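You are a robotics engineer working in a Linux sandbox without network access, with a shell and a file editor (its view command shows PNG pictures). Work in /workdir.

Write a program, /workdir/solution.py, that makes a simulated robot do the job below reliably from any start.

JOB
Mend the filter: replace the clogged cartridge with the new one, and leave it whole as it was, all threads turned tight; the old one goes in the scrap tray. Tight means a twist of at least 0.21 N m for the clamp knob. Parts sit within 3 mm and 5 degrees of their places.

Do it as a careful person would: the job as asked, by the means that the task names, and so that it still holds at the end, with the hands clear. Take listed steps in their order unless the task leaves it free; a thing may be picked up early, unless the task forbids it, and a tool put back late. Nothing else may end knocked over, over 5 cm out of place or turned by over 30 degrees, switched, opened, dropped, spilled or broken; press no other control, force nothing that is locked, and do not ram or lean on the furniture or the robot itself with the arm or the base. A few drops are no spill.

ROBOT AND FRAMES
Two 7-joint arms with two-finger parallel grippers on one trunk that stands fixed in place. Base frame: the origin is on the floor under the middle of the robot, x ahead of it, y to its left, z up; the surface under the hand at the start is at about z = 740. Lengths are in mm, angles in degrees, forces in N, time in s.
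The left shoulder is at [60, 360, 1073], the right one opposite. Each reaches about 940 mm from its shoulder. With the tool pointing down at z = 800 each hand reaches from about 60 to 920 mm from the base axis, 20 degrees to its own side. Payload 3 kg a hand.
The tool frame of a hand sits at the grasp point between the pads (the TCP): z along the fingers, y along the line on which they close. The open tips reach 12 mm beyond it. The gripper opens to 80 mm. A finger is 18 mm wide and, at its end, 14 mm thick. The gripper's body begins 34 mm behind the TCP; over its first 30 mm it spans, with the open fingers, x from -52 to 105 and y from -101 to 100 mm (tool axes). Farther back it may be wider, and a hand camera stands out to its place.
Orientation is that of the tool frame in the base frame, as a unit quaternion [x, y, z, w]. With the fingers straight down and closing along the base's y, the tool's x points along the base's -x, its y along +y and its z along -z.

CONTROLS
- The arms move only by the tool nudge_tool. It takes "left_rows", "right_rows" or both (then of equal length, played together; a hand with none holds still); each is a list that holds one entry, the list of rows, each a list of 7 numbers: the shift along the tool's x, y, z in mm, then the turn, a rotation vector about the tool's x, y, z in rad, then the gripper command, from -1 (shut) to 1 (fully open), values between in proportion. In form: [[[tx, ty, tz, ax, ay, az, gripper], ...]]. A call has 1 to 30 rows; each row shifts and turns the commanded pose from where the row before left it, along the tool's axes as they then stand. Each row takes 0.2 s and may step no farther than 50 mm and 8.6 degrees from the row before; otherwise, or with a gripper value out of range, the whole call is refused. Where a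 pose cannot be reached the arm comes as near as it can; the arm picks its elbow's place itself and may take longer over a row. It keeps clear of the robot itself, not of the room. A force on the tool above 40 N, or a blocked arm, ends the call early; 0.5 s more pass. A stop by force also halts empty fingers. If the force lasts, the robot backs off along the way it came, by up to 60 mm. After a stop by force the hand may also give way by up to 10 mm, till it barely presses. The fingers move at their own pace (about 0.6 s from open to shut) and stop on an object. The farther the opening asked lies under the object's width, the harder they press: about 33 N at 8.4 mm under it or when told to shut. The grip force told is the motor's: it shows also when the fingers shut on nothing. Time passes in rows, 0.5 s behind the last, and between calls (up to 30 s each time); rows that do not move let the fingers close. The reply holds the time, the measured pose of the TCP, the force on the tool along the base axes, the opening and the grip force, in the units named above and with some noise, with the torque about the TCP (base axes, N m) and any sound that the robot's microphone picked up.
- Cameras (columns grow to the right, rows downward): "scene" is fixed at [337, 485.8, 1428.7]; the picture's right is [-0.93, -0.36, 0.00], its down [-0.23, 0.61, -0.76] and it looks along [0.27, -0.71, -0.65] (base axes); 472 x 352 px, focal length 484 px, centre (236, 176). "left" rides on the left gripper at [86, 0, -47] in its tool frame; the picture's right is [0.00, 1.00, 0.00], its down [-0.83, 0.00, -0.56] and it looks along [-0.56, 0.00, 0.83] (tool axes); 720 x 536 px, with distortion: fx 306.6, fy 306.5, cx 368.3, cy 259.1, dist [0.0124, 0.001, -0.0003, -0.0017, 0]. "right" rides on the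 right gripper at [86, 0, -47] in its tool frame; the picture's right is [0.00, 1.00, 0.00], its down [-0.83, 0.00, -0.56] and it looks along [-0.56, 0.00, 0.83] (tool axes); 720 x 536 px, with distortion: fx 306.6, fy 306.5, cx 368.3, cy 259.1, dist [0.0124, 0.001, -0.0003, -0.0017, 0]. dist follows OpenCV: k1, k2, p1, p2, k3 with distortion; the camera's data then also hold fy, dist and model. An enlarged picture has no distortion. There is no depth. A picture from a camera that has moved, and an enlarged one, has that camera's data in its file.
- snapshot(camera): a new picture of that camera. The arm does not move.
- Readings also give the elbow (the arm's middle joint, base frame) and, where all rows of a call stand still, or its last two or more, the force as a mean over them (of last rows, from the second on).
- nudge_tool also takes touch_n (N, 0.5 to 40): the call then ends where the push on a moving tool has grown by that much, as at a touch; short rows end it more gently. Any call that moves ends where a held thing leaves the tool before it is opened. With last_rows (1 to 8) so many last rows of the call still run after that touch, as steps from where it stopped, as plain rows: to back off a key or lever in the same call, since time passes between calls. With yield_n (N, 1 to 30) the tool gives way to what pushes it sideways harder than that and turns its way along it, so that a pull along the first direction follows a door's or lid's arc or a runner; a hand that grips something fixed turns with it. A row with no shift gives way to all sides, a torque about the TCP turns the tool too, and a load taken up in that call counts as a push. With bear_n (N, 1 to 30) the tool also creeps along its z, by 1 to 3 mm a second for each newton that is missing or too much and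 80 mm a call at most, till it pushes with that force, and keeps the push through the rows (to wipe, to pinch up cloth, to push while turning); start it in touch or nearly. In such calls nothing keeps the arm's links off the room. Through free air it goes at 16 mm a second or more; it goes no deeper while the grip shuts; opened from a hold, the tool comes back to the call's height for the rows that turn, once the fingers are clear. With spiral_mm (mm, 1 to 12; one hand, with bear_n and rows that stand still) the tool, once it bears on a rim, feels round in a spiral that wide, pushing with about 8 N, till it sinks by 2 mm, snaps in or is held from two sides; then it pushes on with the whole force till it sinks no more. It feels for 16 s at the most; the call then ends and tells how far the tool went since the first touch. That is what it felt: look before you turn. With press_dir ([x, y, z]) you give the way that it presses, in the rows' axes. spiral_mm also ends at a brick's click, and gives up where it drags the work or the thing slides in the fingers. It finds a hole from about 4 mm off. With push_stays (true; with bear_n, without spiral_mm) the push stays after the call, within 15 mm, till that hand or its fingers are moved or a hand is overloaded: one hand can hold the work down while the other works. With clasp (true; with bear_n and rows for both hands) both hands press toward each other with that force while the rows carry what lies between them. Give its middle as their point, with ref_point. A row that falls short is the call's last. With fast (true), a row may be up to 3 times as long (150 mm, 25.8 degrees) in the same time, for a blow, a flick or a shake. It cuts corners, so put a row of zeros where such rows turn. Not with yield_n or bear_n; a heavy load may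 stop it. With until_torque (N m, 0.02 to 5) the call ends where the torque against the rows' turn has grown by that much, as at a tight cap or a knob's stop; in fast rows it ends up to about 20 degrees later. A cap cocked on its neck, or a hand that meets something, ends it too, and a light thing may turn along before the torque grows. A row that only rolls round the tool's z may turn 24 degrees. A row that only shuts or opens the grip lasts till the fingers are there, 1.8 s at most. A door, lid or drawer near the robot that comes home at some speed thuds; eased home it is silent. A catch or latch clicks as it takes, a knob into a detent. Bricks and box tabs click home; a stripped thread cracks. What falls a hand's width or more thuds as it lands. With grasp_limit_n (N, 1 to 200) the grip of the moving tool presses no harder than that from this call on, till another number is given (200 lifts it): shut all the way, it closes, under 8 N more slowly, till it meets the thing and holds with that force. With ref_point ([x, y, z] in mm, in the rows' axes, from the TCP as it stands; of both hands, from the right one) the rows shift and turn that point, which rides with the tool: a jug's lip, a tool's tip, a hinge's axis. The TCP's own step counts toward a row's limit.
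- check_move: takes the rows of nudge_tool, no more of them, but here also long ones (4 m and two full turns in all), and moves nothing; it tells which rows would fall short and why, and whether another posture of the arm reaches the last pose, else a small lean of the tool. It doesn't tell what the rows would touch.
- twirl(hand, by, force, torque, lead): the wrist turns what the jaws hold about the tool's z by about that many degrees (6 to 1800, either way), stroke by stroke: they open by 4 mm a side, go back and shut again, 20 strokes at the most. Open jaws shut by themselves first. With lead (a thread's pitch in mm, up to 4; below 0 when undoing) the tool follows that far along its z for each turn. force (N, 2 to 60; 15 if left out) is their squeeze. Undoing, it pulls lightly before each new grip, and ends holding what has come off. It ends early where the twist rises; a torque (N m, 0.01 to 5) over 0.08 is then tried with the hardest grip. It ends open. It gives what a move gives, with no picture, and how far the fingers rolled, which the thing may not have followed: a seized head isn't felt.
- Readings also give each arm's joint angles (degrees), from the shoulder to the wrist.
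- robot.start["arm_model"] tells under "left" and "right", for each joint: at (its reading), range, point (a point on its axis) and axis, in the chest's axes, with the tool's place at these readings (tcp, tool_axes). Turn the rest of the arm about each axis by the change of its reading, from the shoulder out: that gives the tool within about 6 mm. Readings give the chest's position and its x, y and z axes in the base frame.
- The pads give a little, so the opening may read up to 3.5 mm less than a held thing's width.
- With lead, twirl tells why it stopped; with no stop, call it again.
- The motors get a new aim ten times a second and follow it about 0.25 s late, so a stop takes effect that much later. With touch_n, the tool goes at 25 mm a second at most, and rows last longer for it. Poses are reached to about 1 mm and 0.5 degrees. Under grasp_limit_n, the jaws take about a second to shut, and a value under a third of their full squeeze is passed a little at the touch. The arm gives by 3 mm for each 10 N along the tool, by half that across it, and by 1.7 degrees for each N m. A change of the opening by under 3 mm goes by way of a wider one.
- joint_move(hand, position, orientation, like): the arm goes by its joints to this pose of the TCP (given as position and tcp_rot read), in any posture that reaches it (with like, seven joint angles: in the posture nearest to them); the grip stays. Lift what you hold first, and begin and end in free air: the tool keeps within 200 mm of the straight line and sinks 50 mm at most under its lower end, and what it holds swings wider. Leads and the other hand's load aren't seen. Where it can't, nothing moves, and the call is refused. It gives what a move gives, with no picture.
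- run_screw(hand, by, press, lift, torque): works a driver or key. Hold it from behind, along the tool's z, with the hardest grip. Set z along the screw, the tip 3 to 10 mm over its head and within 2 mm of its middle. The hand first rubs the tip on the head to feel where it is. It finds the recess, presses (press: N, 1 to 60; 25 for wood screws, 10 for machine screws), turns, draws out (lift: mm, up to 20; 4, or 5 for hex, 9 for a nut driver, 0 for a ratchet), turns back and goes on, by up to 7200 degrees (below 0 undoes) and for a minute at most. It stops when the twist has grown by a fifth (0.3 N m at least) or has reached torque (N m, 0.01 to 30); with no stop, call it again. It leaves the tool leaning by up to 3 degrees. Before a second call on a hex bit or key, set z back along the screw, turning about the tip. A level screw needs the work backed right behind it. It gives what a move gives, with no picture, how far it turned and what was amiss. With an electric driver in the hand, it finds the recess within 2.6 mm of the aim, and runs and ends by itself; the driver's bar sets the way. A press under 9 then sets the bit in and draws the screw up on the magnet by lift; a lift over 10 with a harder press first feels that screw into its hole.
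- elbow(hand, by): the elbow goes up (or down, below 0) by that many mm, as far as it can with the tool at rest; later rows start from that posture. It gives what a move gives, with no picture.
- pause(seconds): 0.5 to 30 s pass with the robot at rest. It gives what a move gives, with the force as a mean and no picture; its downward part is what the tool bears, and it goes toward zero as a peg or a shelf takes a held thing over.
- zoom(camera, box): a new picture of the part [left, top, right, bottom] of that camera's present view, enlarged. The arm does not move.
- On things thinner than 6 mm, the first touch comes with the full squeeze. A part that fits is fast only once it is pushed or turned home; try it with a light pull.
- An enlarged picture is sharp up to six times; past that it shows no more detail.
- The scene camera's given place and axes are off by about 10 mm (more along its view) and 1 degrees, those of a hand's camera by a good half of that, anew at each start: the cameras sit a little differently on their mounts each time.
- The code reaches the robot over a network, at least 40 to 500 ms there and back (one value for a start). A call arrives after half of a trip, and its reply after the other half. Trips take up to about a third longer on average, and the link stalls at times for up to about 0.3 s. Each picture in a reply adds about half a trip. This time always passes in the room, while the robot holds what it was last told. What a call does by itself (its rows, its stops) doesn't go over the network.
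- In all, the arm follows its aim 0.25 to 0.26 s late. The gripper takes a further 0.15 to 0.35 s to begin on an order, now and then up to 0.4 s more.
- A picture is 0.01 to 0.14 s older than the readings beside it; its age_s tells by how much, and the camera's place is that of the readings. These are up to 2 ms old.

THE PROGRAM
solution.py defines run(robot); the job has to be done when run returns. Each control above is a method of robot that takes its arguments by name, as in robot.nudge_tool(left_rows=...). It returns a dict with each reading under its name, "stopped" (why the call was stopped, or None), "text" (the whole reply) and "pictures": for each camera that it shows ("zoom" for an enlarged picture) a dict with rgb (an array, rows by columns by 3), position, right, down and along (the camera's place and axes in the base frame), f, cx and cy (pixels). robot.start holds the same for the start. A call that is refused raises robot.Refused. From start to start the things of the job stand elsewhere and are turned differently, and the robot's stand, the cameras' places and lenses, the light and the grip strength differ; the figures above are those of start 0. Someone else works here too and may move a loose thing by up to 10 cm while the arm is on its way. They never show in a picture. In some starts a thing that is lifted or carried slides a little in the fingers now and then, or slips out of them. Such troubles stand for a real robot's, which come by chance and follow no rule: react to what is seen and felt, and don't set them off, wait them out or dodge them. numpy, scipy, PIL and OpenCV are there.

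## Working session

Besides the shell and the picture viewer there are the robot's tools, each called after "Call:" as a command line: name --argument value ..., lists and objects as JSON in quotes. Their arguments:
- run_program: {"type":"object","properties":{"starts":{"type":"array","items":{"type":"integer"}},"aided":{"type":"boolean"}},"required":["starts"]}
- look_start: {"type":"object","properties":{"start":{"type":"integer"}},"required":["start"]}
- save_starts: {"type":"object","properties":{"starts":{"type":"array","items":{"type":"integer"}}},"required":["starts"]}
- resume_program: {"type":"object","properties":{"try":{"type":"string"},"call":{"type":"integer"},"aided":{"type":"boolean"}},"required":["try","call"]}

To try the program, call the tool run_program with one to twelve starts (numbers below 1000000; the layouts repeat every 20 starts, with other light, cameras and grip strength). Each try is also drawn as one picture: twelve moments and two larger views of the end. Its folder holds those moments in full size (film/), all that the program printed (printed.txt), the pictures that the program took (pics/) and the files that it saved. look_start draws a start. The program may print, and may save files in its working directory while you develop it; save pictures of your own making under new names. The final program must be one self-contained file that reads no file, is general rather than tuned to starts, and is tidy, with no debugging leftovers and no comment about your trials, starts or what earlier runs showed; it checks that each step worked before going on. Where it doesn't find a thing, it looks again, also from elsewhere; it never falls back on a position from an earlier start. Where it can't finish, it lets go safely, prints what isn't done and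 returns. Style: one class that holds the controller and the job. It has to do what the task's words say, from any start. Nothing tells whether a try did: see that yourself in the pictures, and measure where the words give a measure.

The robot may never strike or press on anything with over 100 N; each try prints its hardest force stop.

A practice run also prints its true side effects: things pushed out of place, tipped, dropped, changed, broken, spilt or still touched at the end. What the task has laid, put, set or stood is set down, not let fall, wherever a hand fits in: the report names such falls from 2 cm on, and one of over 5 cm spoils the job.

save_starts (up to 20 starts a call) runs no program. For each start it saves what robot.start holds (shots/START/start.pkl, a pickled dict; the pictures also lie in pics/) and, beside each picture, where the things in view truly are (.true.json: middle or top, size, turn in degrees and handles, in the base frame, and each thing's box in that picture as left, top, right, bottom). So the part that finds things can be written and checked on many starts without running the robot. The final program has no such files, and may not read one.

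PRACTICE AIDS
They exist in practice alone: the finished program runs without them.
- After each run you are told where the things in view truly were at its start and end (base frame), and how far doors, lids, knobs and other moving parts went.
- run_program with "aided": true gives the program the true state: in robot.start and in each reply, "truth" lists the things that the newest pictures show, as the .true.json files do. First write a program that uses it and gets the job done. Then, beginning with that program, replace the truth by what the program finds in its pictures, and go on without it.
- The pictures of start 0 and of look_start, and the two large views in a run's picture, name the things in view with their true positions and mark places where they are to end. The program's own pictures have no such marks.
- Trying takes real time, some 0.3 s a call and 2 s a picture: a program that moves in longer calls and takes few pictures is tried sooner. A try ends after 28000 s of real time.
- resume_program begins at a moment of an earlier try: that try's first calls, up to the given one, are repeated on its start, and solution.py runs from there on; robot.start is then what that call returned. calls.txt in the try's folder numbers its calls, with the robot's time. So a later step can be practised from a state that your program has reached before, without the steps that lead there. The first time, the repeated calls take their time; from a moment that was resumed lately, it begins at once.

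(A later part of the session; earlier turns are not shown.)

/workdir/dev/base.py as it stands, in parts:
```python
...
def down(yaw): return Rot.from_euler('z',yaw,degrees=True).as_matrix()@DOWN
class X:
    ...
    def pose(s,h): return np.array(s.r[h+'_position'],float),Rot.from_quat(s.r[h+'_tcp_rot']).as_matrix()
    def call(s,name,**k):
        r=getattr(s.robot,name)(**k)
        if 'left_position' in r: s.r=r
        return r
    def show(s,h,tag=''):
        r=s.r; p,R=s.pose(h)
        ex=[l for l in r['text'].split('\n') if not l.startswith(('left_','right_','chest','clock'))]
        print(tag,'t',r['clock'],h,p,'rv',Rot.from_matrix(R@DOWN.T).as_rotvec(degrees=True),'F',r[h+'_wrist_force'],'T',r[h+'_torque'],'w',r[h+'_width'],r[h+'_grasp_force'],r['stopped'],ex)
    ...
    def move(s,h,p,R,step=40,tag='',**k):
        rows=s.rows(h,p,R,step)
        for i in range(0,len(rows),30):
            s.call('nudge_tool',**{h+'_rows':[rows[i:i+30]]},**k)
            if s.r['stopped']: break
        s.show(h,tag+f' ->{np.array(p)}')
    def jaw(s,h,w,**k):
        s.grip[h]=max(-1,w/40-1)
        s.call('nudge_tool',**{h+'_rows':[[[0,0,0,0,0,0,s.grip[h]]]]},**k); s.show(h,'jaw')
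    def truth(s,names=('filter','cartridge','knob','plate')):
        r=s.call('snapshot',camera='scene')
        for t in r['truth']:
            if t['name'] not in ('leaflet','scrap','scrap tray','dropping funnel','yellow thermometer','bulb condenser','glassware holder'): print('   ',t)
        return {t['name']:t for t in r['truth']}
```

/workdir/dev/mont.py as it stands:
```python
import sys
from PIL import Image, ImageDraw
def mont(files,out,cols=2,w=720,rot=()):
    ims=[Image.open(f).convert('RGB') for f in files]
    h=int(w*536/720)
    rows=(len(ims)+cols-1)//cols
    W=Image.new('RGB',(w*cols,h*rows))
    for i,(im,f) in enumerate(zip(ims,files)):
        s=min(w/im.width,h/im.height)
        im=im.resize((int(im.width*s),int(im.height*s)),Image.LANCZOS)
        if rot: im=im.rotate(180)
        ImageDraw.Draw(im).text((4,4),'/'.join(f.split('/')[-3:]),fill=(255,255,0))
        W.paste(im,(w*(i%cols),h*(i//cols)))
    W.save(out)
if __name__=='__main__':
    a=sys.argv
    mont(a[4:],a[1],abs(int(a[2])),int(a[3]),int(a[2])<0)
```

```bash
cd /workdir; cut -c1-230 runs/003_start0/printed.txt | head -40; ls runs/003_start0/pics; python3 dev/mont.py dev/m.png 2 720 $(ls runs/003_start0/pics/*right*.png | tail -3) runs/003_start0/film/11*
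```

```text
 ->[ 450  300 1100] t 2.0 left [ 452.2  300.  1102.7] rv [-0.11  0.    0.  ] F [-0.1, 0.1, 0.3] T [0.05, -0.02, -0.01] w 80.3 0.1 None ["left joints allow a turn about the tool's z of: [270.0, -170.0]"]
 ->[636. -99. 960.] t 4.3 right [ 633.9 -100.3  960.2] rv [-0.11  0.23  0.11] F [-0.6, 0.3, 0.4] T [0.0, 0.02, 0.05] w 80.3 0.1 None ["right joints allow a turn about the tool's z of: [100.0, -260.0]"]
zero t 5.6 right [ 634.2 -100.8  961. ] rv [0. 0. 0.] F [-1.0, -0.2, 0.4] T [-0.03, 0.03, 0.03] w 80.3 0.0 None ["right joints allow a turn about the tool's z of: [100.0, -260.0]"]
zero t 6.8 right [ 634.2 -100.8  960.9] rv [0. 0. 0.] F [0.7, -0.2, -0.4] T [0.01, 0.03, 0.01] w 80.3 0.1 None ["right joints allow a turn about the tool's z of: [100.0, -260.0]"]
zero t 8.1 right [ 634.2 -100.8  960.9] rv [0. 0. 0.] F [-0.2, -0.2, -0.4] T [-0.02, 0.02, -0.01] w 80.3 0.1 None ["right joints allow a turn about the tool's z of: [100.0, -260.0]"]
 ->[636. -99. 960.] t 9.3 right [636.6 -98.5 958.8] rv [0.   0.   0.11] F [0.7, 0.7, 0.5] T [0.01, 0.0, -0.04] w 80.3 0.0 None ["right joints allow a turn about the tool's z of: [100.0, -260.0]"]
 ->[636. -99. 960.] t 10.5 right [636.7 -98.7 959.8] rv [0. 0. 0.] F [0.5, -0.5, 0.0] T [0.01, -0.01, 0.02] w 80.3 0.0 None ["right joints allow a turn about the tool's z of: [100.0, -260.0]"]
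 ->[636. -99. 960.] t 11.8 right [635.5 -99.1 959.5] rv [0.   0.   0.11] F [0.4, 0.0, 0.9] T [-0.03, 0.02, -0.02] w 80.3 0.0 None ["right joints allow a turn about the tool's z of: [100.0, -260.0]"]
jaw t 14.3 right [635.7 -99.2 959.5] rv [ 0.    0.   -0.34] F [-0.2, -0.9, 0.4] T [0.0, 0.02, -0.03] w 50.0 0.0 None ["right joints allow a turn about the tool's z of: [100.0, -260.0]"]
 ->[636. -99. 903.] t 16.1 right [638.  -96.5 904.9] rv [0.   0.11 0.23] F [-0.2, -0.5, 0.0] T [-0.03, 0.01, -0.01] w 50.0 0.1 None ["right joints allow a turn about the tool's z of: [100.0, -260.0]"]
 ->[636. -99. 903.] t 17.4 right [635.5 -99.3 903.5] rv [0.   0.11 0.23] F [0.0, -0.2, -1.3] T [0.05, 0.01, 0.01] w 50.0 0.1 None ["right joints allow a turn about the tool's z of: [130.0, -260.0]"]
jaw t 20.4 right [635.4 -99.1 903.3] rv [-0.11  0.11 -0.23] F [-0.9, 0.8, -0.4] T [-0.03, 0.01, 0.0] w 31.8 33.4 None ["right joints allow a turn about the tool's z of: [130.0, -260.0]"]
    {'name': 'filter base', 'centre': [636.0, -99.0, 817.0], 'size': [90.0, 90.0, 155.0], 'yaw': -97.0, 'tilt': 0, 'foot_top_z': [740.0, 895.0]}
    {'name': 'new cartridge', 'centre': [590.0, 101.0, 770.0], 'size': [42.0, 42.0, 60.0], 'yaw': 17.0, 'tilt': 0, 'foot_top_z': [740.0, 800.0]}
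    {'name': 'filter hood', 'centre': [636.0, -99.0, 839.0], 'size': [58.0, 58.0, 88.0], 'yaw': -97.0, 'tilt': 0, 'foot_top_z': [795.0, 883.0]}
    {'name': 'clamp knob', 'centre': [636.0, -99.0, 897.0], 'size': [33.0, 33.0, 28.0], 'yaw': -97.0, 'tilt': 0, 'foot_top_z': [883.0, 911.0]}
    {'name': 'hose plug', 'centre': [445.0, 545.0, 747.0], 'size': [17.0, 15.0, 44.0], 'yaw': -180.0, 'tilt': 90, 'foot_top_z': [740.0, 755.0]}
turn t 22.6 right [635.5 -99.2 903.3] rv [-0.11  0.11  2.52] F [0.4, 0.1, 0.2] T [-0.02, 0.02, -0.04] w 31.8 33.0 None ["right joints allow a turn about the tool's z of: [100.0, -260.0]"]
turn t 23.8 right [635.5 -99.7 903.3] rv [-0.11  0.11  5.5 ] F [-1.8, 0.3, 0.7] T [-0.04, 0.03, -0.04] w 31.8 32.5 None ["right joints allow a turn about the tool's z of: [130.0, -260.0]"]
turn t 25.1 right [ 636.2 -100.4  903.5] rv [-0.23  0.    8.26] F [-2.7, -1.4, 4.2] T [-0.05, 0.05, -0.01] w 31.8 32.9 None ["right joints allow a turn about the tool's z of: [130.0, -260.0]"]
turn t 26.3 right [ 636.5 -100.4  903.5] rv [-0.23 -0.11 11.36] F [-0.1, 0.3, 2.8] T [0.03, 0.02, -0.05] w 31.8 33.2 None ["right joints allow a turn about the tool's z of: [110.0, -250.0]"]
turn t 27.6 right [635.4 -99.4 903.3] rv [-0.23 -0.11 14.14] F [0.5, -0.8, 2.9] T [0.01, 0.05, -0.03] w 31.8 32.7 None ["right joints allow a turn about the tool's z of: [110.0, -250.0]"]
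turn t 28.9 right [635.4 -99.5 903.3] rv [-0.23 -0.12 17.14] F [0.3, 1.5, 3.3] T [-0.04, 0.05, -0.06] w 31.8 32.3 None ["right joints allow a turn about the tool's z of: [140.0, -250.0]"]
    {'name': 'filter base', 'centre': [636.0, -99.0, 817.0], 'size': [90.0, 90.0, 155.0], 'yaw': -88.0, 'tilt': 0, 'foot_top_z': [740.0, 895.0]}
    {'name': 'new cartridge', 'centre': [590.0, 101.0, 770.0], 'size': [42.0, 42.0, 60.0], 'yaw': 17.0, 'tilt': 0, 'foot_top_z': [740.0, 800.0]}
    {'name': 'filter hood', 'centre': [636.0, -99.0, 839.0], 'size': [58.0, 58.0, 88.0], 'yaw': -88.0, 'tilt': 0, 'foot_top_z': [795.0, 883.0]}
    {'name': 'clamp knob', 'centre': [636.0, -99.0, 897.0], 'size': [33.0, 33.0, 28.0], 'yaw': -80.0, 'tilt': 0, 'foot_top_z': [883.0, 911.0]}
    {'name': 'hose plug', 'centre': [445.0, 545.0, 747.0], 'size': [17.0, 15.0, 44.0], 'yaw': -180.0, 'tilt': 90, 'foot_top_z': [740.0, 755.0]}
clock: 28.9
left_position: [452.5, 299.5, 1103.2]
left_tcp_rot: [0.0, 1.0, 0.0, 0.0]
left_wrist_force: [-0.6, -0.6, 0.3]
left_torque: [0.01, 0.02, 0.03]
left_width: 80.3
left_grasp_force: 0.0
left_joint angles: [13.2, -28.0, -4.0, 141.9, -2.1, 66.1, 10.5]
left_elbow: [-12.7, 382.9, 1391.3]
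right_position: [635.4, -99.5, 903.3]
right_tcp_rot: [-0.149, 0.989, -0.002, 0.001]
right_wrist_force: [0.3, 1.5, 3.3]
000_left.json
000_left.png
000_right.json
000_right.png
000_scene.json
000_scene.png
011_right.json
011_right.png
016_right.json
016_right.png
018_scene.json
018_scene.png
026_scene.json
026_scene.png
027_right.json
027_right.png
```

View /workdir/dev/m.png

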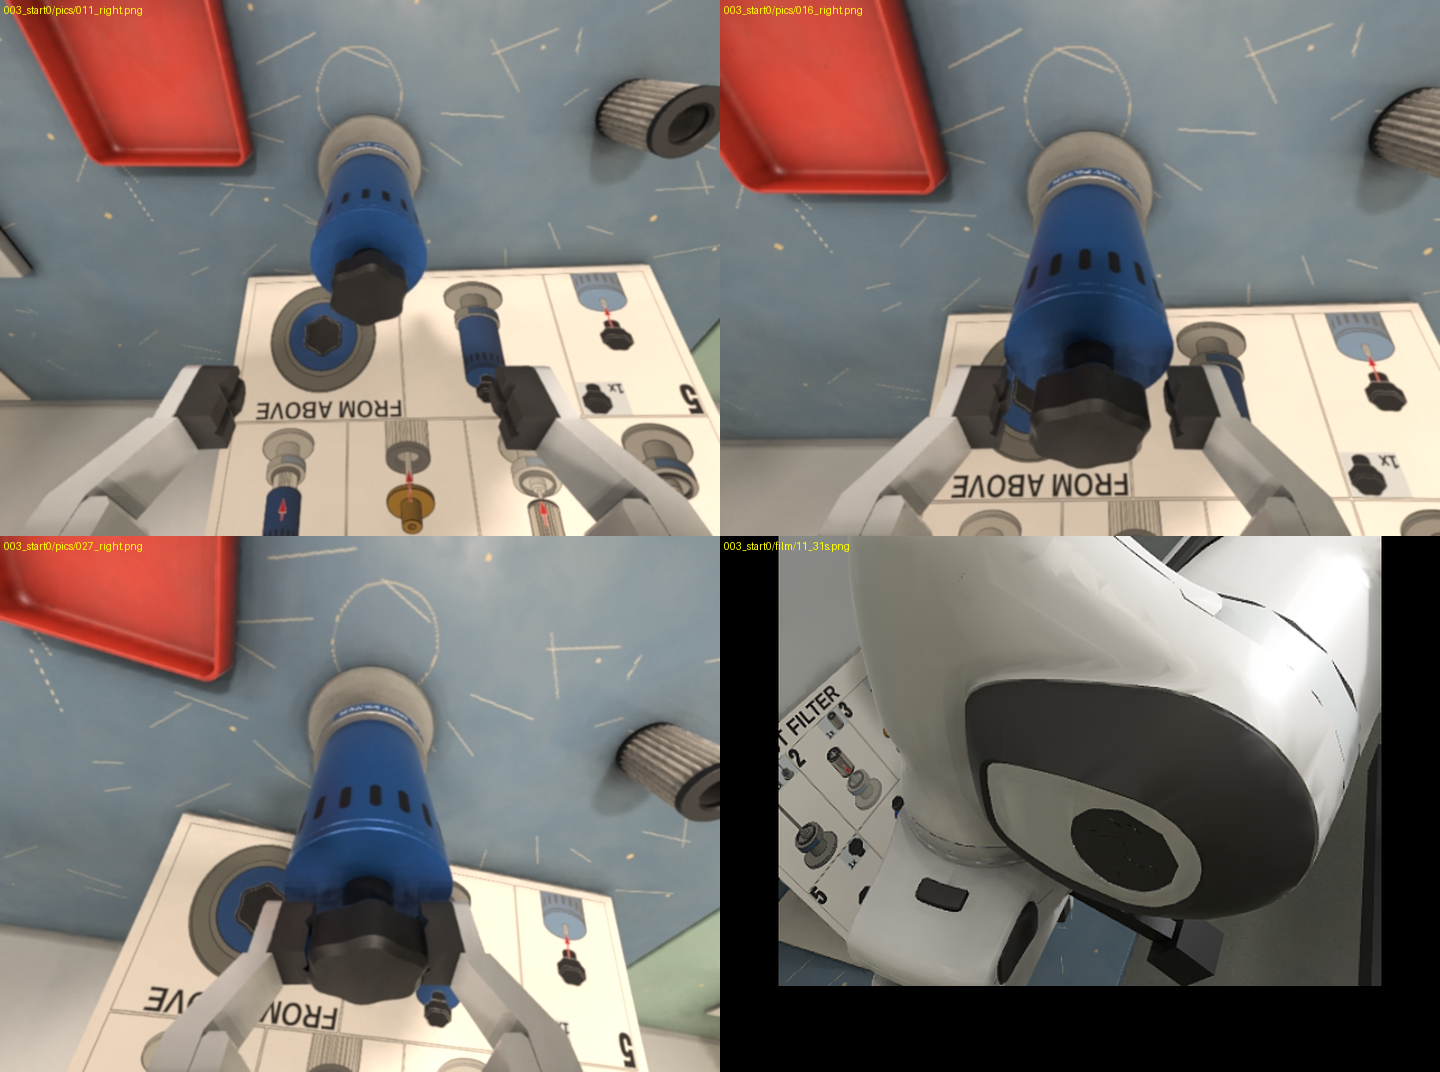

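```bash
cd /workdir; cat >> dev/base.py <<'E'
    def go(s,h,p,R,step=40,tol=0.6,**k):
        s.move(h,p,R,step,**k)
        for i in range(3):
            if np.linalg.norm(s.pose(h)[0]-p)<tol or s.r['stopped']: break
            s.move(h,p,R,step,tag='  fix')
    def pause(s,h,t=1):
        s.call('pause',seconds=t); s.show(h,'pause')
E
sed -i 's/if not l.startswith((/if not l.startswith(("left joints","right joints",/' dev/base.py
sed -i "s/print('   ',t)/print('   ',t['name'],t.get('centre'),t.get('size'),t.get('yaw'),t.get('tilt'),t.get('foot_top_z'))/" dev/base.py
sed -i "s/r=s.call('snapshot',camera='scene')/r=s.call('snapshot',camera=cam)/; s/def truth(s,names=.*/def truth(s,cam='scene'):/" dev/base.py
cat dev/base.py > solution.py; cat >> solution.py <<'E'
def run(robot):
    x=X(robot); T={t['name']:t for t in robot.start['truth']}
    c=np.array(T['clamp knob']['centre']); h='right'
    x.move('left',[450,300,1100],down(0))
    x.move(h,[c[0],c[1],940],down(-7))
    x.jaw(h,50)
    x.go(h,[c[0],c[1],903],down(-7),15)
    x.pause(h,2)
    x.jaw(h,0); x.pause(h,2)
    x.call('nudge_tool',right_rows=[[[0,0,0,0,0,0,-1]]*10],bear_n=20); x.show(h,'bear')
    for i in range(8):
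        x.call('nudge_tool',right_rows=[[[0,0,0,0,0,-0.03,-1]]+[[0,0,0,0,0,0,-1]]*4],bear_n=20); x.show(h,'turn')
    x.truth(h)
    for i in range(16):
        x.call('nudge_tool',right_rows=[[[0,0,0,0,0,0.05,-1]]+[[0,0,0,0,0,0,-1]]*4],bear_n=20); x.show(h,'turn')
        if i%4==3: x.truth(h)
        if abs(x.r['right_torque'][2])>0.45: break
    x.truth(h)
    print(x.r['text'])
E
```

```text
(no output)
```

Call:
run_program --starts '[0]' --aided true

```text
start 0: the program ran to its end; ended at 78 s after 41 calls; force stops 0; side effects: mf knob is still touched; picture: runs/004_start0/film.png
truly, at the start (base frame, mm): filter base middle [636.0, -99.0, 817.0], turned -97.0 degrees; new cartridge middle [590.0, 101.0, 770.0], turned 17.0 degrees; filter hood middle [636.0, -99.0, 839.0], turned -97.0 degrees; clamp knob middle [636.0, -99.0, 897.0], turned -97.0 degrees; scrap top [565.0, -255.0, 744.0], turned -90.0 degrees; dropping funnel middle [552.0, -500.0, 846.0], turned -90.0 degrees; scrap tray middle [565.0, -255.0, 754.0], turned -90.0 degrees; yellow thermometer middle [630.0, -500.0, 861.0], turned -90.0 degrees; bulb condenser middle [716.0, -500.0, 850.0], turned -90.0 degrees; glassware holder middle [630.0, -500.0, 782.0], turned -90.0 degrees; leaflet middle [840.0, -16.0, 873.0], turned -88.0 degrees
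truly, at the end (base frame, mm): filter base middle [638.0, -96.0, 817.0], turned -104.0 degrees; new cartridge middle [590.0, 101.0, 770.0], turned 17.0 degrees; filter hood middle [638.0, -96.0, 839.0], turned -104.0 degrees; clamp knob middle [638.0, -96.0, 897.0], turned -127.0 degrees; scrap top [565.0, -255.0, 744.0], turned -90.0 degrees; leaflet middle [840.0, -16.0, 873.0], turned -88.0 degrees; scrap tray middle [565.0, -255.0, 754.0], turned -90.0 degrees; yellow thermometer middle [630.0, -500.0, 861.0], turned -90.0 degrees; bulb condenser middle [716.0, -500.0, 850.0], turned -90.0 degrees; glassware holder middle [630.0, -500.0, 782.0], turned -90.0 degrees; hose plug middle [445.0, 545.0, 747.0], turned -180.0 degrees
5.0] -97.0 0 [740.0, 895.0]
    new cartridge [590.0, 101.0, 770.0] [42.0, 42.0, 60.0] 17.0 0 [740.0, 800.0]
    filter hood [638.0, -97.0, 839.0] [58.0, 58.0, 88.0] -97.0 0 [795.0, 883.0]
    clamp knob [638.0, -97.0, 897.0] [33.0, 33.0, 28.0] -117.0 0 [883.0, 911.0]
    hose plug [445.0, 545.0, 747.0] [17.0, 15.0, 44.0] -180.0 90 [740.0, 755.0]
turn t 69.5 right [638.2 -96.2 901.5] rv [  0.23  -0.7  -30.02] F [0.2, -2.1, 19.7] T [-0.06, 0.1, 0.22] w 32.3 33.3 None []
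turn t 71.6 right [637.8 -96.1 901.6] rv [  0.23  -0.7  -32.77] F [-0.4, -1.7, 20.3] T [-0.06, 0.09, 0.19] w 32.3 33.2 None []
turn t 73.6 right [638.1 -96.2 901.5] rv [  0.23  -0.47 -35.75] F [-1.5, -1.0, 20.0] T [-0.08, 0.07, 0.21] w 32.3 33.4 None []
turn t 75.7 right [638.2 -95.9 901.4] rv [  0.23  -0.58 -38.68] F [-0.9, 0.0, 20.8] T [0.0, -0.08, 0.18] w 32.3 32.7 None []
    filter base [638.0, -96.0, 817.0] [90.0, 90.0, 155.0] -104.0 0 [740.0, 895.0]
    new cartridge [590.0, 101.0, 770.0] [42.0, 42.0, 60.0] 17.0 0 [740.0, 800.0]
    filter hood [638.0, -96.0, 839.0] [58.0, 58.0, 88.0] -104.0 0 [795.0, 883.0]
    clamp knob [638.0, -96.0, 897.0] [33.0, 33.0, 28.0] -127.0 0 [883.0, 911.0]
    hose plug [445.0, 545.0, 747.0] [17.0, 15.0, 44.0] -180.0 90 [740.0, 755.0]
    filter base [638.0, -96.0, 817.0] [90.0, 90.0, 155.0] -104.0 0 [740.0, 895.0]
    new cartridge [590.0, 101.0, 770.0] [42.0, 42.0, 60.0] 17.0 0 [740.0, 800.0]
    filter hood [638.0, -96.0, 839.0] [58.0, 58.0, 88.0] -104.0 0 [795.0, 883.0]
    clamp knob [638.0, -96.0, 897.0] [33.0, 33.0, 28.0] -127.0 0 [883.0, 911.0]
    hose plug [445.0, 545.0, 747.0] [17.0, 15.0, 44.0] -180.0 90 [740.0, 755.0]
clock: 75.7
left_position: [452.0, 300.1, 1103.5]
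left_tcp_rot: [0.0, 1.0, 0.0, 0.0]
left_wrist_force: [-1.1, -0.1, -0.1]
left_mean force: [-0.16, -0.02, -0.19]
left_torque: [-0.01, 0.02, -0.02]
left_width: 80.3
left_grasp_force: 0.0
left_joint angles: [13.2, -28.1, -4.0, 141.9, -2.1, 66.1, 10.5]
left_elbow: [-14.0, 382.9, 1389.6]
right_position: [638.2, -95.9, 901.4]
right_tcp_rot: [0.331, 0.943, 0.002, 0.005]
right_wrist_force: [-0.9, 0.0, 20.8]
right_mean force: [-1.02, -0.72, 20.04]
right_torque: [0.0, -0.08, 0.18]
right_width: 32.3
right_grasp_force: 32.7
right_joint angles: [19.5, 26.7, 5.4, 108.1, -3.7, 44.8, 65.7]
right_elbow: [259.2, -279.8, 1316.6]
right joints allow a turn about the tool's z of: [90.0, -300.0]
chest position: [-0.4, -0.0, 1073.0]
chest axes: [[1.0, 0.0, 0.0005], [0.0, 1.0, 0.0], [-0.0005, 0.0, 1.0]]
```

```bash
cd /workdir; cut -c1-230 $(ls -d runs/* | tail -1)/printed.txt | grep -v "new cart\|hood"| head -60
```

```text
 ->[ 450  300 1100] t 2.0 left [ 452.4  300.1 1103.1] rv [-0.11 -0.11  0.  ] F [-0.2, 0.1, 0.5] T [0.04, -0.03, 0.0] w 80.3 0.1 None []
 ->[636. -99. 940.] t 4.4 right [ 634.8 -102.5  938.7] rv [-0.11 -0.11 -7.11] F [-1.1, -0.6, 0.2] T [0.0, -0.01, 0.0] w 80.3 0.0 None []
jaw t 6.1 right [ 634.7 -102.7  938.8] rv [ 0.   -0.23 -7.11] F [-0.5, 0.4, -0.5] T [0.02, -0.02, 0.03] w 50.0 0.0 None []
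 ->[636. -99. 903.] t 7.8 right [633.9 -96.6 903.3] rv [ 0.    0.34 -7.11] F [-0.4, -0.6, -0.4] T [0.01, -0.03, 0.03] w 50.0 0.2 None []
  fix ->[636. -99. 903.] t 9.2 right [637.3 -97.9 902.7] rv [ 0.23  0.11 -7.11] F [-0.7, -0.4, -0.4] T [0.01, 0.02, -0.01] w 50.0 0.0 None []
  fix ->[636. -99. 903.] t 10.5 right [ 636.6 -100.1  903. ] rv [-0.23 -0.34 -6.65] F [-0.4, 0.3, 0.0] T [0.05, 0.0, 0.03] w 50.0 0.1 None []
  fix ->[636. -99. 903.] t 11.8 right [636.2 -98.  903.2] rv [ 0.    0.34 -7.11] F [0.6, -0.1, 1.0] T [0.01, -0.01, 0.02] w 50.0 0.1 None []
pause t 14.8 right [636.2 -98.  903.3] rv [ 0.    0.34 -7.11] F [0.4, 0.1, 0.0] T [-0.02, -0.01, 0.02] w 50.0 0.0 None []
jaw t 16.9 right [636.2 -98.8 903. ] rv [ 0.23  0.34 -7.11] F [-1.2, -0.8, 0.1] T [0.05, 0.0, -0.01] w 32.3 33.0 None []
pause t 20.0 right [636.2 -98.8 903. ] rv [ 0.23  0.34 -7.11] F [-0.8, -0.9, 0.4] T [0.02, -0.04, -0.03] w 32.3 33.4 None []
bear t 23.1 right [636.6 -98.6 902.9] rv [ 0.11 -0.23 -7.22] F [-6.6, -4.1, 19.7] T [-0.02, 0.08, -0.01] w 32.3 32.9 None []
turn t 25.1 right [637.6 -98.7 902.8] rv [ 0.23 -0.34 -5.62] F [-4.1, -5.4, 19.9] T [0.02, 0.02, 0.01] w 32.3 33.1 None []
turn t 27.1 right [638.3 -98.5 902.8] rv [ 0.34 -0.46 -3.78] F [-2.7, -5.4, 20.9] T [0.02, 0.07, -0.04] w 32.3 32.7 None []
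turn t 29.2 right [638.5 -98.4 902.7] rv [ 0.23 -0.57 -2.06] F [-1.8, -5.1, 19.6] T [0.0, 0.06, -0.02] w 32.3 32.5 None []
turn t 31.3 right [638.5 -98.3 902.7] rv [ 0.34 -0.46 -0.23] F [-0.1, -3.9, 21.6] T [0.07, -0.03, -0.04] w 32.3 32.8 None []
turn t 33.4 right [638.6 -98.2 902.6] rv [ 0.46 -0.57  1.26] F [-1.8, -4.1, 20.4] T [-0.01, 0.07, -0.04] w 32.3 32.5 None []
turn t 35.6 right [638.5 -98.2 902.5] rv [ 0.46 -0.46  2.98] F [0.3, -1.9, 18.6] T [-0.01, 0.08, -0.03] w 32.3 33.4 None []
turn t 37.6 right [638.5 -98.1 902.5] rv [ 0.46 -0.69  4.7 ] F [-0.2, -3.5, 20.9] T [0.16, 0.17, -0.05] w 32.3 32.9 None []
turn t 39.7 right [638.6 -98.  902.4] rv [ 0.46 -0.57  6.31] F [0.4, -3.5, 20.4] T [0.09, -0.07, -0.05] w 32.3 32.8 None []
    filter base [639.0, -98.0, 817.0] [90.0, 90.0, 155.0] -94.0 0 [740.0, 895.0]
    clamp knob [639.0, -98.0, 897.0] [33.0, 33.0, 28.0] -84.0 0 [883.0, 911.0]
    hose plug [445.0, 545.0, 747.0] [17.0, 15.0, 44.0] -180.0 90 [740.0, 755.0]
turn t 42.4 right [638.6 -98.  902.4] rv [ 0.34 -0.69  4.01] F [0.2, -3.9, 20.3] T [0.02, 0.05, 0.03] w 32.3 33.0 None []
turn t 44.4 right [638.5 -98.  902.1] rv [ 0.34 -0.46  1.03] F [-0.2, -4.2, 21.4] T [0.07, -0.06, 0.04] w 32.3 32.9 None []
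turn t 46.5 right [638.4 -97.8 902. ] rv [ 0.34 -0.34 -1.83] F [-0.5, -3.5, 20.0] T [0.02, -0.07, 0.08] w 32.3 33.3 None []
turn t 48.5 right [638.4 -97.8 902. ] rv [ 0.34 -0.57 -4.81] F [0.6, -3.0, 20.0] T [0.08, 0.06, 0.07] w 32.3 32.8 None []
    filter base [638.0, -98.0, 817.0] [90.0, 90.0, 155.0] -95.0 0 [740.0, 895.0]
    clamp knob [638.0, -98.0, 897.0] [33.0, 33.0, 28.0] -95.0 0 [883.0, 911.0]
    hose plug [445.0, 545.0, 747.0] [17.0, 15.0, 44.0] -180.0 90 [740.0, 755.0]
turn t 51.5 right [638.4 -97.7 901.9] rv [ 0.34 -0.57 -7.45] F [-1.1, -3.0, 20.1] T [0.09, -0.08, 0.1] w 32.3 32.9 None []
turn t 53.6 right [638.4 -97.7 901.8] rv [  0.34  -0.46 -10.33] F [0.7, -2.0, 19.4] T [0.03, -0.08, 0.07] w 32.3 33.0 None []
turn t 55.6 right [638.4 -97.7 901.8] rv [  0.46  -0.57 -13.1 ] F [1.0, -2.8, 20.6] T [-0.08, 0.06, 0.13] w 32.3 33.0 None []
turn t 57.7 right [638.4 -97.6 901.7] rv [  0.46  -0.46 -16.21] F [-0.3, -3.2, 20.6] T [-0.03, -0.06, 0.13] w 32.3 33.0 None []
    filter base [638.0, -98.0, 817.0] [90.0, 90.0, 155.0] -95.0 0 [740.0, 895.0]
    clamp knob [638.0, -98.0, 897.0] [33.0, 33.0, 28.0] -106.0 0 [883.0, 911.0]
    hose plug [445.0, 545.0, 747.0] [17.0, 15.0, 44.0] -180.0 90 [740.0, 755.0]
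turn t 60.5 right [638.4 -97.6 901.7] rv [  0.35  -0.58 -18.64] F [0.1, -2.5, 17.5] T [0.1, -0.14, 0.22] w 32.3 32.9 None []
turn t 62.5 right [638.4 -97.6 901.6] rv [  0.23  -0.69 -21.43] F [-0.3, -2.0, 20.4] T [-0.06, 0.07, 0.14] w 32.3 32.8 None []
turn t 64.6 right [638.3 -96.7 901.6] rv [  0.23  -0.58 -24.49] F [-1.0, -1.4, 20.0] T [0.03, -0.09, 0.17] w 32.3 33.6 None []
turn t 66.7 right [638.3 -96.6 901.6] rv [  0.12  -0.69 -27.18] F [-0.5, -1.7, 19.5] T [-0.08, 0.09, 0.18] w 32.3 33.1 None []
    filter base [638.0, -97.0, 817.0] [90.0, 90.0, 155.0] -97.0 0 [740.0, 895.0]
    clamp knob [638.0, -97.0, 897.0] [33.0, 33.0, 28.0] -117.0 0 [883.0, 911.0]
    hose plug [445.0, 545.0, 747.0] [17.0, 15.0, 44.0] -180.0 90 [740.0, 755.0]
turn t 69.5 right [638.2 -96.2 901.5] rv [  0.23  -0.7  -30.02] F [0.2, -2.1, 19.7] T [-0.06, 0.1, 0.22] w 32.3 33.3 None []
turn t 71.6 right [637.8 -96.1 901.6] rv [  0.23  -0.7  -32.77] F [-0.4, -1.7, 20.3] T [-0.06, 0.09, 0.19] w 32.3 33.2 None []
turn t 73.6 right [638.1 -96.2 901.5] rv [  0.23  -0.47 -35.75] F [-1.5, -1.0, 20.0] T [-0.08, 0.07, 0.21] w 32.3 33.4 None []
turn t 75.7 right [638.2 -95.9 901.4] rv [  0.23  -0.58 -38.68] F [-0.9, 0.0, 20.8] T [0.0, -0.08, 0.18] w 32.3 32.7 None []
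    filter base [638.0, -96.0, 817.0] [90.0, 90.0, 155.0] -104.0 0 [740.0, 895.0]
    clamp knob [638.0, -96.0, 897.0] [33.0, 33.0, 28.0] -127.0 0 [883.0, 911.0]
    hose plug [445.0, 545.0, 747.0] [17.0, 15.0, 44.0] -180.0 90 [740.0, 755.0]
    filter base [638.0, -96.0, 817.0] [90.0, 90.0, 155.0] -104.0 0 [740.0, 895.0]
    clamp knob [638.0, -96.0, 897.0] [33.0, 33.0, 28.0] -127.0 0 [883.0, 911.0]
    hose plug [445.0, 545.0, 747.0] [17.0, 15.0, 44.0] -180.0 90 [740.0, 755.0]
clock: 75.7
left_position: [452.0, 300.1, 1103.5]
left_tcp_rot: [0.0, 1.0, 0.0, 0.0]
left_wrist_force: [-1.1, -0.1, -0.1]
left_mean force: [-0.16, -0.02, -0.19]
left_torque: [-0.01, 0.02, -0.02]
left_width: 80.3
```

```bash
cd /workdir; cat dev/base.py > solution.py; cat >> solution.py <<'E'
def run(robot):
    x=X(robot); T={t['name']:t for t in robot.start['truth']}
    c=np.array(T['clamp knob']['centre']); h='right' if c[1]<0 else 'left'; o='left' if h=='right' else 'right'
    x.move(o,[450,350 if o=='left' else -350,1150],down(0))
    yaw=(T['clamp knob']['yaw']+90+30)%60-30+30
    x.move(h,[c[0],c[1],940],down(yaw))
    x.jaw(h,50)
    x.go(h,[c[0],c[1],903],down(yaw),15)
    x.jaw(h,0); x.pause(h,2)
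    R=h+'_rows'
    x.call('nudge_tool',**{R:[[[0,0,0,0,0,0,-1]]*10]},bear_n=30); x.show(h,'bear')
    for i in range(8):
        x.call('nudge_tool',**{R:[[[0,0,0,0,0,0.14,-1]]+[[0,0,0,0,0,0,-1]]*1]},bear_n=30,push_stays=True); x.show(h,'turn')
        if i%4==3:
            print('mean torque',np.mean([x.call('pause',seconds=0.5)[h+'_torque'] for k in range(6)],axis=0)); x.truth(h)
    x.call('nudge_tool',**{R:[[[0,0,0,0,0,0.14,-1]]*3]},bear_n=30); x.show(h,'turn')
    x.truth(h)
E
```

```text
(no output)
```

Call:
run_program --starts '[0,2,7]' --aided true

```text
start 0: the program ran to its end; ended at 55 s after 34 calls; force stops 0; side effects: mf knob is still touched; picture: runs/005_start0/film.png
truly, at the start (base frame, mm): filter base middle [636.0, -99.0, 817.0], turned -97.0 degrees; new cartridge middle [590.0, 101.0, 770.0], turned 17.0 degrees; filter hood middle [636.0, -99.0, 839.0], turned -97.0 degrees; clamp knob middle [636.0, -99.0, 897.0], turned -97.0 degrees; scrap top [565.0, -255.0, 744.0], turned -90.0 degrees; dropping funnel middle [552.0, -500.0, 846.0], turned -90.0 degrees; scrap tray middle [565.0, -255.0, 754.0], turned -90.0 degrees; yellow thermometer middle [630.0, -500.0, 861.0], turned -90.0 degrees; bulb condenser middle [716.0, -500.0, 850.0], turned -90.0 degrees; glassware holder middle [630.0, -500.0, 782.0], turned -90.0 degrees; leaflet middle [840.0, -16.0, 873.0], turned -88.0 degrees
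truly, at the end (base frame, mm): filter base middle [639.0, -97.0, 817.0], turned -140.0 degrees; new cartridge middle [590.0, 101.0, 770.0], turned 17.0 degrees; filter hood middle [639.0, -97.0, 839.0], turned -140.0 degrees; clamp knob middle [639.0, -97.0, 897.0], turned -174.0 degrees; scrap top [565.0, -255.0, 744.0], turned -90.0 degrees; leaflet middle [840.0, -16.0, 873.0], turned -88.0 degrees; scrap tray middle [565.0, -255.0, 754.0], turned -90.0 degrees; bulb condenser middle [716.0, -500.0, 850.0], turned -90.0 degrees; dropping funnel middle [552.0, -500.0, 846.0], turned -90.0 degrees; glassware holder middle [630.0, -500.0, 782.0], turned -90.0 degrees
 -98.9 903.3] rv [ 0.35  0.   23.43] F [0.1, 0.5, -0.8] T [0.0, -0.01, -0.02] w 32.1 32.8 None []
pause t 16.8 right [636.3 -98.8 903.3] rv [ 0.58 -0.12 23.54] F [0.2, -0.3, 0.8] T [0.17, 0.0, 0.0] w 32.1 33.3 None []
bear t 20.0 right [637.1 -98.3 903.3] rv [ 0.46 -0.92 23.43] F [-7.9, -4.4, 28.9] T [0.04, -0.05, 0.0] w 32.1 33.4 None []
turn t 21.5 right [637.8 -95.8 902.9] rv [ 0.57 -0.92 15.4 ] F [-5.0, 1.4, 27.5] T [-0.02, -0.12, 0.23] w 32.1 32.7 None []
turn t 23.0 right [638.2 -95.8 902.6] rv [ 0.34 -1.03  7.57] F [-5.0, 1.1, 29.8] T [-0.13, -0.1, 0.08] w 32.1 32.9 None []
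turn t 24.4 right [639.1 -95.7 902.3] rv [ 0.34 -1.03 -0.34] F [-2.4, 2.3, 28.2] T [-0.06, 0.05, 0.25] w 32.1 33.0 None []
turn t 25.9 right [639.6 -95.9 902.1] rv [ 0.46 -1.03 -8.15] F [-2.2, 1.2, 30.4] T [-0.03, 0.02, 0.29] w 32.2 32.8 None []
mean torque [-0.03  0.01  0.11]
    filter base [639.0, -96.0, 817.0] [90.0, 90.0, 155.0] -105.0 0 [740.0, 895.0]
    new cartridge [590.0, 101.0, 770.0] [42.0, 42.0, 60.0] 17.0 0 [740.0, 800.0]
    filter hood [639.0, -96.0, 839.0] [58.0, 58.0, 88.0] -105.0 0 [795.0, 883.0]
    clamp knob [639.0, -96.0, 897.0] [33.0, 33.0, 28.0] -129.0 0 [883.0, 911.0]
turn t 37.5 right [639.5 -96.2 901.7] rv [  0.8   -1.15 -16.1 ] F [0.9, 0.7, 30.0] T [-0.1, 0.0, 0.35] w 32.2 32.6 None []
turn t 38.9 right [640.  -96.9 901. ] rv [  0.69  -1.15 -24.01] F [-0.2, -0.3, 29.1] T [-0.07, 0.04, 0.4] w 32.2 32.8 None []
turn t 40.5 right [639.6 -97.4 900.6] rv [  0.93  -0.93 -32.16] F [-1.8, -1.3, 29.8] T [-0.02, 0.0, 0.34] w 31.7 32.7 None []
turn t 42.1 right [639.6 -97.1 900.1] rv [  0.94  -0.82 -40.24] F [-1.9, -1.4, 29.7] T [-0.07, 0.02, 0.42] w 32.1 33.0 None []
mean torque [-0.05  0.03  0.11]
    filter base [639.0, -97.0, 817.0] [90.0, 90.0, 155.0] -123.0 0 [740.0, 895.0]
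    new cartridge [590.0, 101.0, 770.0] [42.0, 42.0, 60.0] 17.0 0 [740.0, 800.0]
    filter hood [639.0, -97.0, 839.0] [58.0, 58.0, 88.0] -123.0 0 [795.0, 883.0]
    clamp knob [639.0, -97.0, 897.0] [33.0, 33.0, 28.0] -157.0 0 [883.0, 911.0]
turn t 54.0 right [639.3 -97.5 897.7] rv [  1.09  -0.48 -64.17] F [-0.3, -0.6, 25.8] T [-0.05, -0.03, 0.51] w 31.9 33.5 None []
    filter base [639.0, -97.0, 817.0] [90.0, 90.0, 155.0] -140.0 0 [740.0, 895.0]
    new cartridge [590.0, 101.0, 770.0] [42.0, 42.0, 60.0] 17.0 0 [740.0, 800.0]
    filter hood [639.0, -97.0, 839.0] [58.0, 58.0, 88.0] -140.0 0 [795.0, 883.0]
    clamp knob [639.0, -97.0, 897.0] [33.0, 33.0, 28.0] -174.0 0 [883.0, 911.0]

start 2: the program ran to its end; ended at 39 s after 34 calls; force stops 0; side effects: mf knob is still touched; picture: runs/005_start2/film.png
truly, at the start (base frame, mm): filter base middle [584.0, 180.0, 817.0], turned -110.0 degrees; new cartridge middle [609.0, 36.0, 770.0], turned -79.0 degrees; filter hood middle [584.0, 180.0, 839.0], turned -110.0 degrees; clamp knob middle [584.0, 180.0, 897.0], turned -110.0 degrees; scrap top [565.0, -155.0, 744.0], turned -90.0 degrees; scrap tray middle [565.0, -155.0, 754.0], turned -90.0 degrees; leaflet middle [787.0, -53.0, 873.0], turned -83.0 degrees; dropping funnel middle [552.0, -400.0, 846.0], turned -90.0 degrees; yellow thermometer middle [630.0, -400.0, 861.0], turned -90.0 degrees; bulb condenser middle [716.0, -400.0, 850.0], turned -90.0 degrees; hose plug middle [355.0, 565.0, 747.0], turned -180.0 degrees; hose plug middle [400.0, 600.0, 747.0], turned -180.0 degrees
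truly, at the end (base frame, mm): filter base middle [588.0, 177.0, 817.0], turned -162.0 degrees; new cartridge middle [609.0, 36.0, 770.0], turned -79.0 degrees; filter hood middle [588.0, 177.0, 839.0], turned -162.0 degrees; clamp knob middle [588.0, 177.0, 897.0], turned 165.0 degrees; scrap top [565.0, -155.0, 744.0], turned -90.0 degrees; leaflet middle [787.0, -53.0, 873.0], turned -83.0 degrees; dropping funnel middle [552.0, -400.0, 846.0], turned -90.0 degrees; yellow thermometer middle [630.0, -400.0, 861.0], turned -90.0 degrees; scrap tray middle [565.0, -155.0, 754.0], turned -90.0 degrees; bulb condenser middle [716.0, -400.0, 850.0], turned -90.0 degrees; glassware holder middle [630.0, -400.0, 782.0], turned -90.0 degrees
4.  179.7 902.8] rv [-0.11  0.    9.98] F [-0.9, 1.2, -0.8] T [-0.16, 0.0, 0.0] w 31.7 32.0 None []
pause t 13.7 left [584.  179.6 902.8] rv [-0.11  0.    9.98] F [-0.1, 0.9, -0.8] T [-0.11, -0.04, 0.02] w 31.7 32.2 None []
bear t 16.3 left [585.3 179.5 902.9] rv [ 0.  -0.8 10.1] F [-7.5, 6.6, 30.2] T [0.03, 0.02, -0.02] w 31.7 32.2 None []
turn t 17.3 left [587.7 180.3 902.3] rv [-0.11 -0.69  2.29] F [-2.4, 7.1, 29.0] T [-0.06, -0.05, 0.1] w 31.7 32.0 None []
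turn t 18.4 left [588.4 179.9 901.9] rv [ 0.   -0.92 -5.62] F [-1.4, 4.7, 29.7] T [-0.06, -0.08, 0.2] w 31.7 31.8 None []
turn t 19.4 left [588.5 179.8 901.9] rv [  0.    -0.8  -13.44] F [-0.7, 4.3, 29.4] T [-0.03, -0.01, 0.28] w 31.7 32.4 None []
turn t 20.4 left [588.8 179.5 901.9] rv [  0.23  -0.92 -21.56] F [2.7, 1.4, 28.9] T [0.01, -0.06, 0.31] w 31.7 32.9 None []
mean torque [ 0.01 -0.04  0.11]
    filter base [589.0, 179.0, 817.0] [90.0, 90.0, 155.0] -118.0 0 [740.0, 895.0]
    new cartridge [609.0, 36.0, 770.0] [42.0, 42.0, 60.0] -79.0 0 [740.0, 800.0]
    filter hood [589.0, 179.0, 839.0] [58.0, 58.0, 88.0] -118.0 0 [795.0, 883.0]
    clamp knob [589.0, 179.0, 897.0] [33.0, 33.0, 28.0] -142.0 0 [883.0, 911.0]
turn t 28.1 left [588.1 177.4 901.5] rv [  0.12  -0.81 -29.43] F [-1.3, -1.0, 30.9] T [0.0, -0.01, 0.27] w 31.7 31.9 None []
turn t 29.1 left [588.2 177.5 901.4] rv [  0.23  -0.7  -37.2 ] F [-1.0, -0.1, 29.9] T [-0.04, -0.05, 0.35] w 31.7 31.8 None []
turn t 30.1 left [588.4 177.8 901.1] rv [  0.35  -1.06 -45.43] F [1.7, -2.0, 26.7] T [-0.01, -0.13, 0.43] w 31.7 32.5 None []
turn t 31.1 left [588.3 178.  900.8] rv [  0.36  -0.83 -53.23] F [1.0, 2.2, 32.0] T [-0.16, 0.05, 0.33] w 32.1 31.8 None []
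mean torque [-0.07  0.05  0.12]
    filter base [588.0, 178.0, 817.0] [90.0, 90.0, 155.0] -139.0 0 [740.0, 895.0]
    new cartridge [609.0, 36.0, 770.0] [42.0, 42.0, 60.0] -79.0 0 [740.0, 800.0]
    filter hood [588.0, 178.0, 839.0] [58.0, 58.0, 88.0] -139.0 0 [795.0, 883.0]
    clamp knob [588.0, 178.0, 897.0] [33.0, 33.0, 28.0] -172.0 0 [883.0, 911.0]
turn t 39.1 left [587.9 177.6 900. ] rv [  0.37  -0.62 -77.66] F [-1.1, -0.4, 29.2] T [-0.06, 0.04, 0.31] w 32.1 31.8 None []
    filter base [588.0, 177.0, 817.0] [90.0, 90.0, 155.0] -162.0 0 [740.0, 895.0]
    new cartridge [609.0, 36.0, 770.0] [42.0, 42.0, 60.0] -79.0 0 [740.0, 800.0]
    filter hood [588.0, 177.0, 839.0] [58.0, 58.0, 88.0] -162.0 0 [795.0, 883.0]
    clamp knob [588.0, 177.0, 897.0] [33.0, 33.0, 28.0] 165.0 0 [883.0, 911.0]

start 7: the program ran to its end; ended at 35 s after 32 calls; force stops 0; side effects: mf hood is still touched; mf knob is still touched; picture: runs/005_start7/film.png
truly, at the start (base frame, mm): filter base middle [543.0, 64.0, 817.0], turned -124.0 degrees; new cartridge middle [664.0, 86.0, 770.0], turned -126.0 degrees; filter hood middle [543.0, 64.0, 839.0], turned -124.0 degrees; clamp knob middle [543.0, 64.0, 897.0], turned -124.0 degrees; scrap top [515.0, -155.0, 744.0], turned -90.0 degrees; yellow thermometer middle [580.0, -400.0, 861.0], turned -90.0 degrees; dropping funnel middle [502.0, -400.0, 846.0], turned -90.0 degrees; bulb condenser middle [666.0, -400.0, 850.0], turned -90.0 degrees; scrap tray middle [515.0, -155.0, 754.0], turned -90.0 degrees; glassware holder middle [580.0, -400.0, 782.0], turned -90.0 degrees; leaflet middle [844.0, 79.0, 873.0], turned -89.0 degrees
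truly, at the end (base frame, mm): filter base middle [547.0, 62.0, 817.0], turned -158.0 degrees; new cartridge middle [664.0, 86.0, 770.0], turned -126.0 degrees; filter hood middle [547.0, 62.0, 839.0], turned -158.0 degrees; clamp knob middle [547.0, 62.0, 897.0], turned 170.0 degrees; scrap top [515.0, -155.0, 744.0], turned -90.0 degrees; scrap tray middle [515.0, -155.0, 754.0], turned -90.0 degrees; leaflet middle [844.0, 79.0, 873.0], turned -89.0 degrees; dropping funnel middle [502.0, -400.0, 846.0], turned -90.0 degrees; yellow thermometer middle [580.0, -400.0, 861.0], turned -90.0 degrees; bulb condenser middle [666.0, -400.0, 850.0], turned -90.0 degrees; glassware holder middle [580.0, -400.0, 782.0], turned -90.0 degrees
50.2 0.0 None []
jaw t 7.9 left [543.   63.7 903.1] rv [ 0.24 -0.12 55.95] F [0.1, 0.2, 0.0] T [0.04, -0.08, 0.03] w 32.5 29.8 None []
pause t 10.4 left [543.   63.7 903.1] rv [ 0.24 -0.12 55.95] F [0.1, 0.7, 0.4] T [-0.03, -0.01, -0.01] w 32.5 29.7 None []
bear t 13.0 left [543.6  63.2 903. ] rv [-0.12 -0.24 55.95] F [-8.6, 5.9, 29.0] T [0.09, 0.16, 0.02] w 32.5 29.9 None []
turn t 13.9 left [545.3  63.5 902.7] rv [-0.47 -0.24 48.41] F [-3.5, 4.8, 27.9] T [0.03, 0.11, 0.12] w 32.5 29.9 None []
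turn t 14.9 left [546.6  62.9 902.4] rv [-0.59 -0.47 40.49] F [-2.4, 4.0, 29.8] T [0.03, 0.04, 0.1] w 32.5 29.9 None []
turn t 15.8 left [546.9  62.7 902.1] rv [-0.58 -0.35 32.63] F [-0.3, 2.6, 27.7] T [0.04, 0.09, 0.21] w 32.5 30.2 None []
turn t 16.8 left [546.4  62.6 901.4] rv [-0.23 -0.35 24.6 ] F [-0.9, 1.4, 29.5] T [0.04, 0.04, 0.22] w 32.1 29.9 None []
mean torque [0.09 0.07 0.06]
    filter base [546.0, 62.0, 817.0] [90.0, 90.0, 155.0] -129.0 0 [740.0, 895.0]
    new cartridge [664.0, 86.0, 770.0] [42.0, 42.0, 60.0] -126.0 0 [740.0, 800.0]
    filter hood [546.0, 62.0, 839.0] [58.0, 58.0, 88.0] -129.0 0 [795.0, 883.0]
    clamp knob [546.0, 62.0, 897.0] [33.0, 33.0, 28.0] -151.0 0 [883.0, 911.0]
turn t 24.1 left [546.5  62.4 899.5] rv [-0.58 -0.58 16.79] F [-0.1, 0.8, 28.1] T [-0.01, 0.01, 0.25] w 31.7 30.1 None []
turn t 25.1 left [546.6  62.1 899. ] rv [-0.34 -0.57  8.72] F [-0.3, 2.1, 28.5] T [-0.09, 0.01, 0.39] w 31.7 30.3 None []
turn t 26.1 left [546.5  61.4 898.3] rv [-0.34 -0.57  0.69] F [-1.2, -0.1, 30.9] T [0.0, 0.05, 0.34] w 31.7 30.5 None []
turn t 27.0 left [546.8  61.6 897.6] rv [-0.23 -0.69 -7.34] F [-1.8, -1.4, 28.7] T [-0.09, 0.02, 0.34] w 32.1 29.6 None []
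mean torque [-0.    0.    0.14]
    filter base [547.0, 62.0, 817.0] [90.0, 90.0, 155.0] -142.0 0 [740.0, 895.0]
    new cartridge [664.0, 86.0, 770.0] [42.0, 42.0, 60.0] -126.0 0 [740.0, 800.0]
    filter hood [547.0, 62.0, 839.0] [58.0, 58.0, 88.0] -142.0 0 [795.0, 883.0]
    clamp knob [547.0, 62.0, 897.0] [33.0, 33.0, 28.0] -173.0 0 [883.0, 911.0]
turn t 34.6 left [546.5  61.8 895.3] rv [ -0.12  -0.35 -31.32] F [-1.4, 0.1, 29.8] T [0.04, 0.07, 0.36] w 31.9 30.6 None []
    filter base [547.0, 62.0, 817.0] [90.0, 90.0, 155.0] -158.0 0 [740.0, 895.0]
    new cartridge [664.0, 86.0, 770.0] [42.0, 42.0, 60.0] -126.0 0 [740.0, 800.0]
    filter hood [547.0, 62.0, 839.0] [58.0, 58.0, 88.0] -158.0 0 [795.0, 883.0]
    clamp knob [547.0, 62.0, 897.0] [33.0, 33.0, 28.0] 170.0 0 [883.0, 911.0]
```

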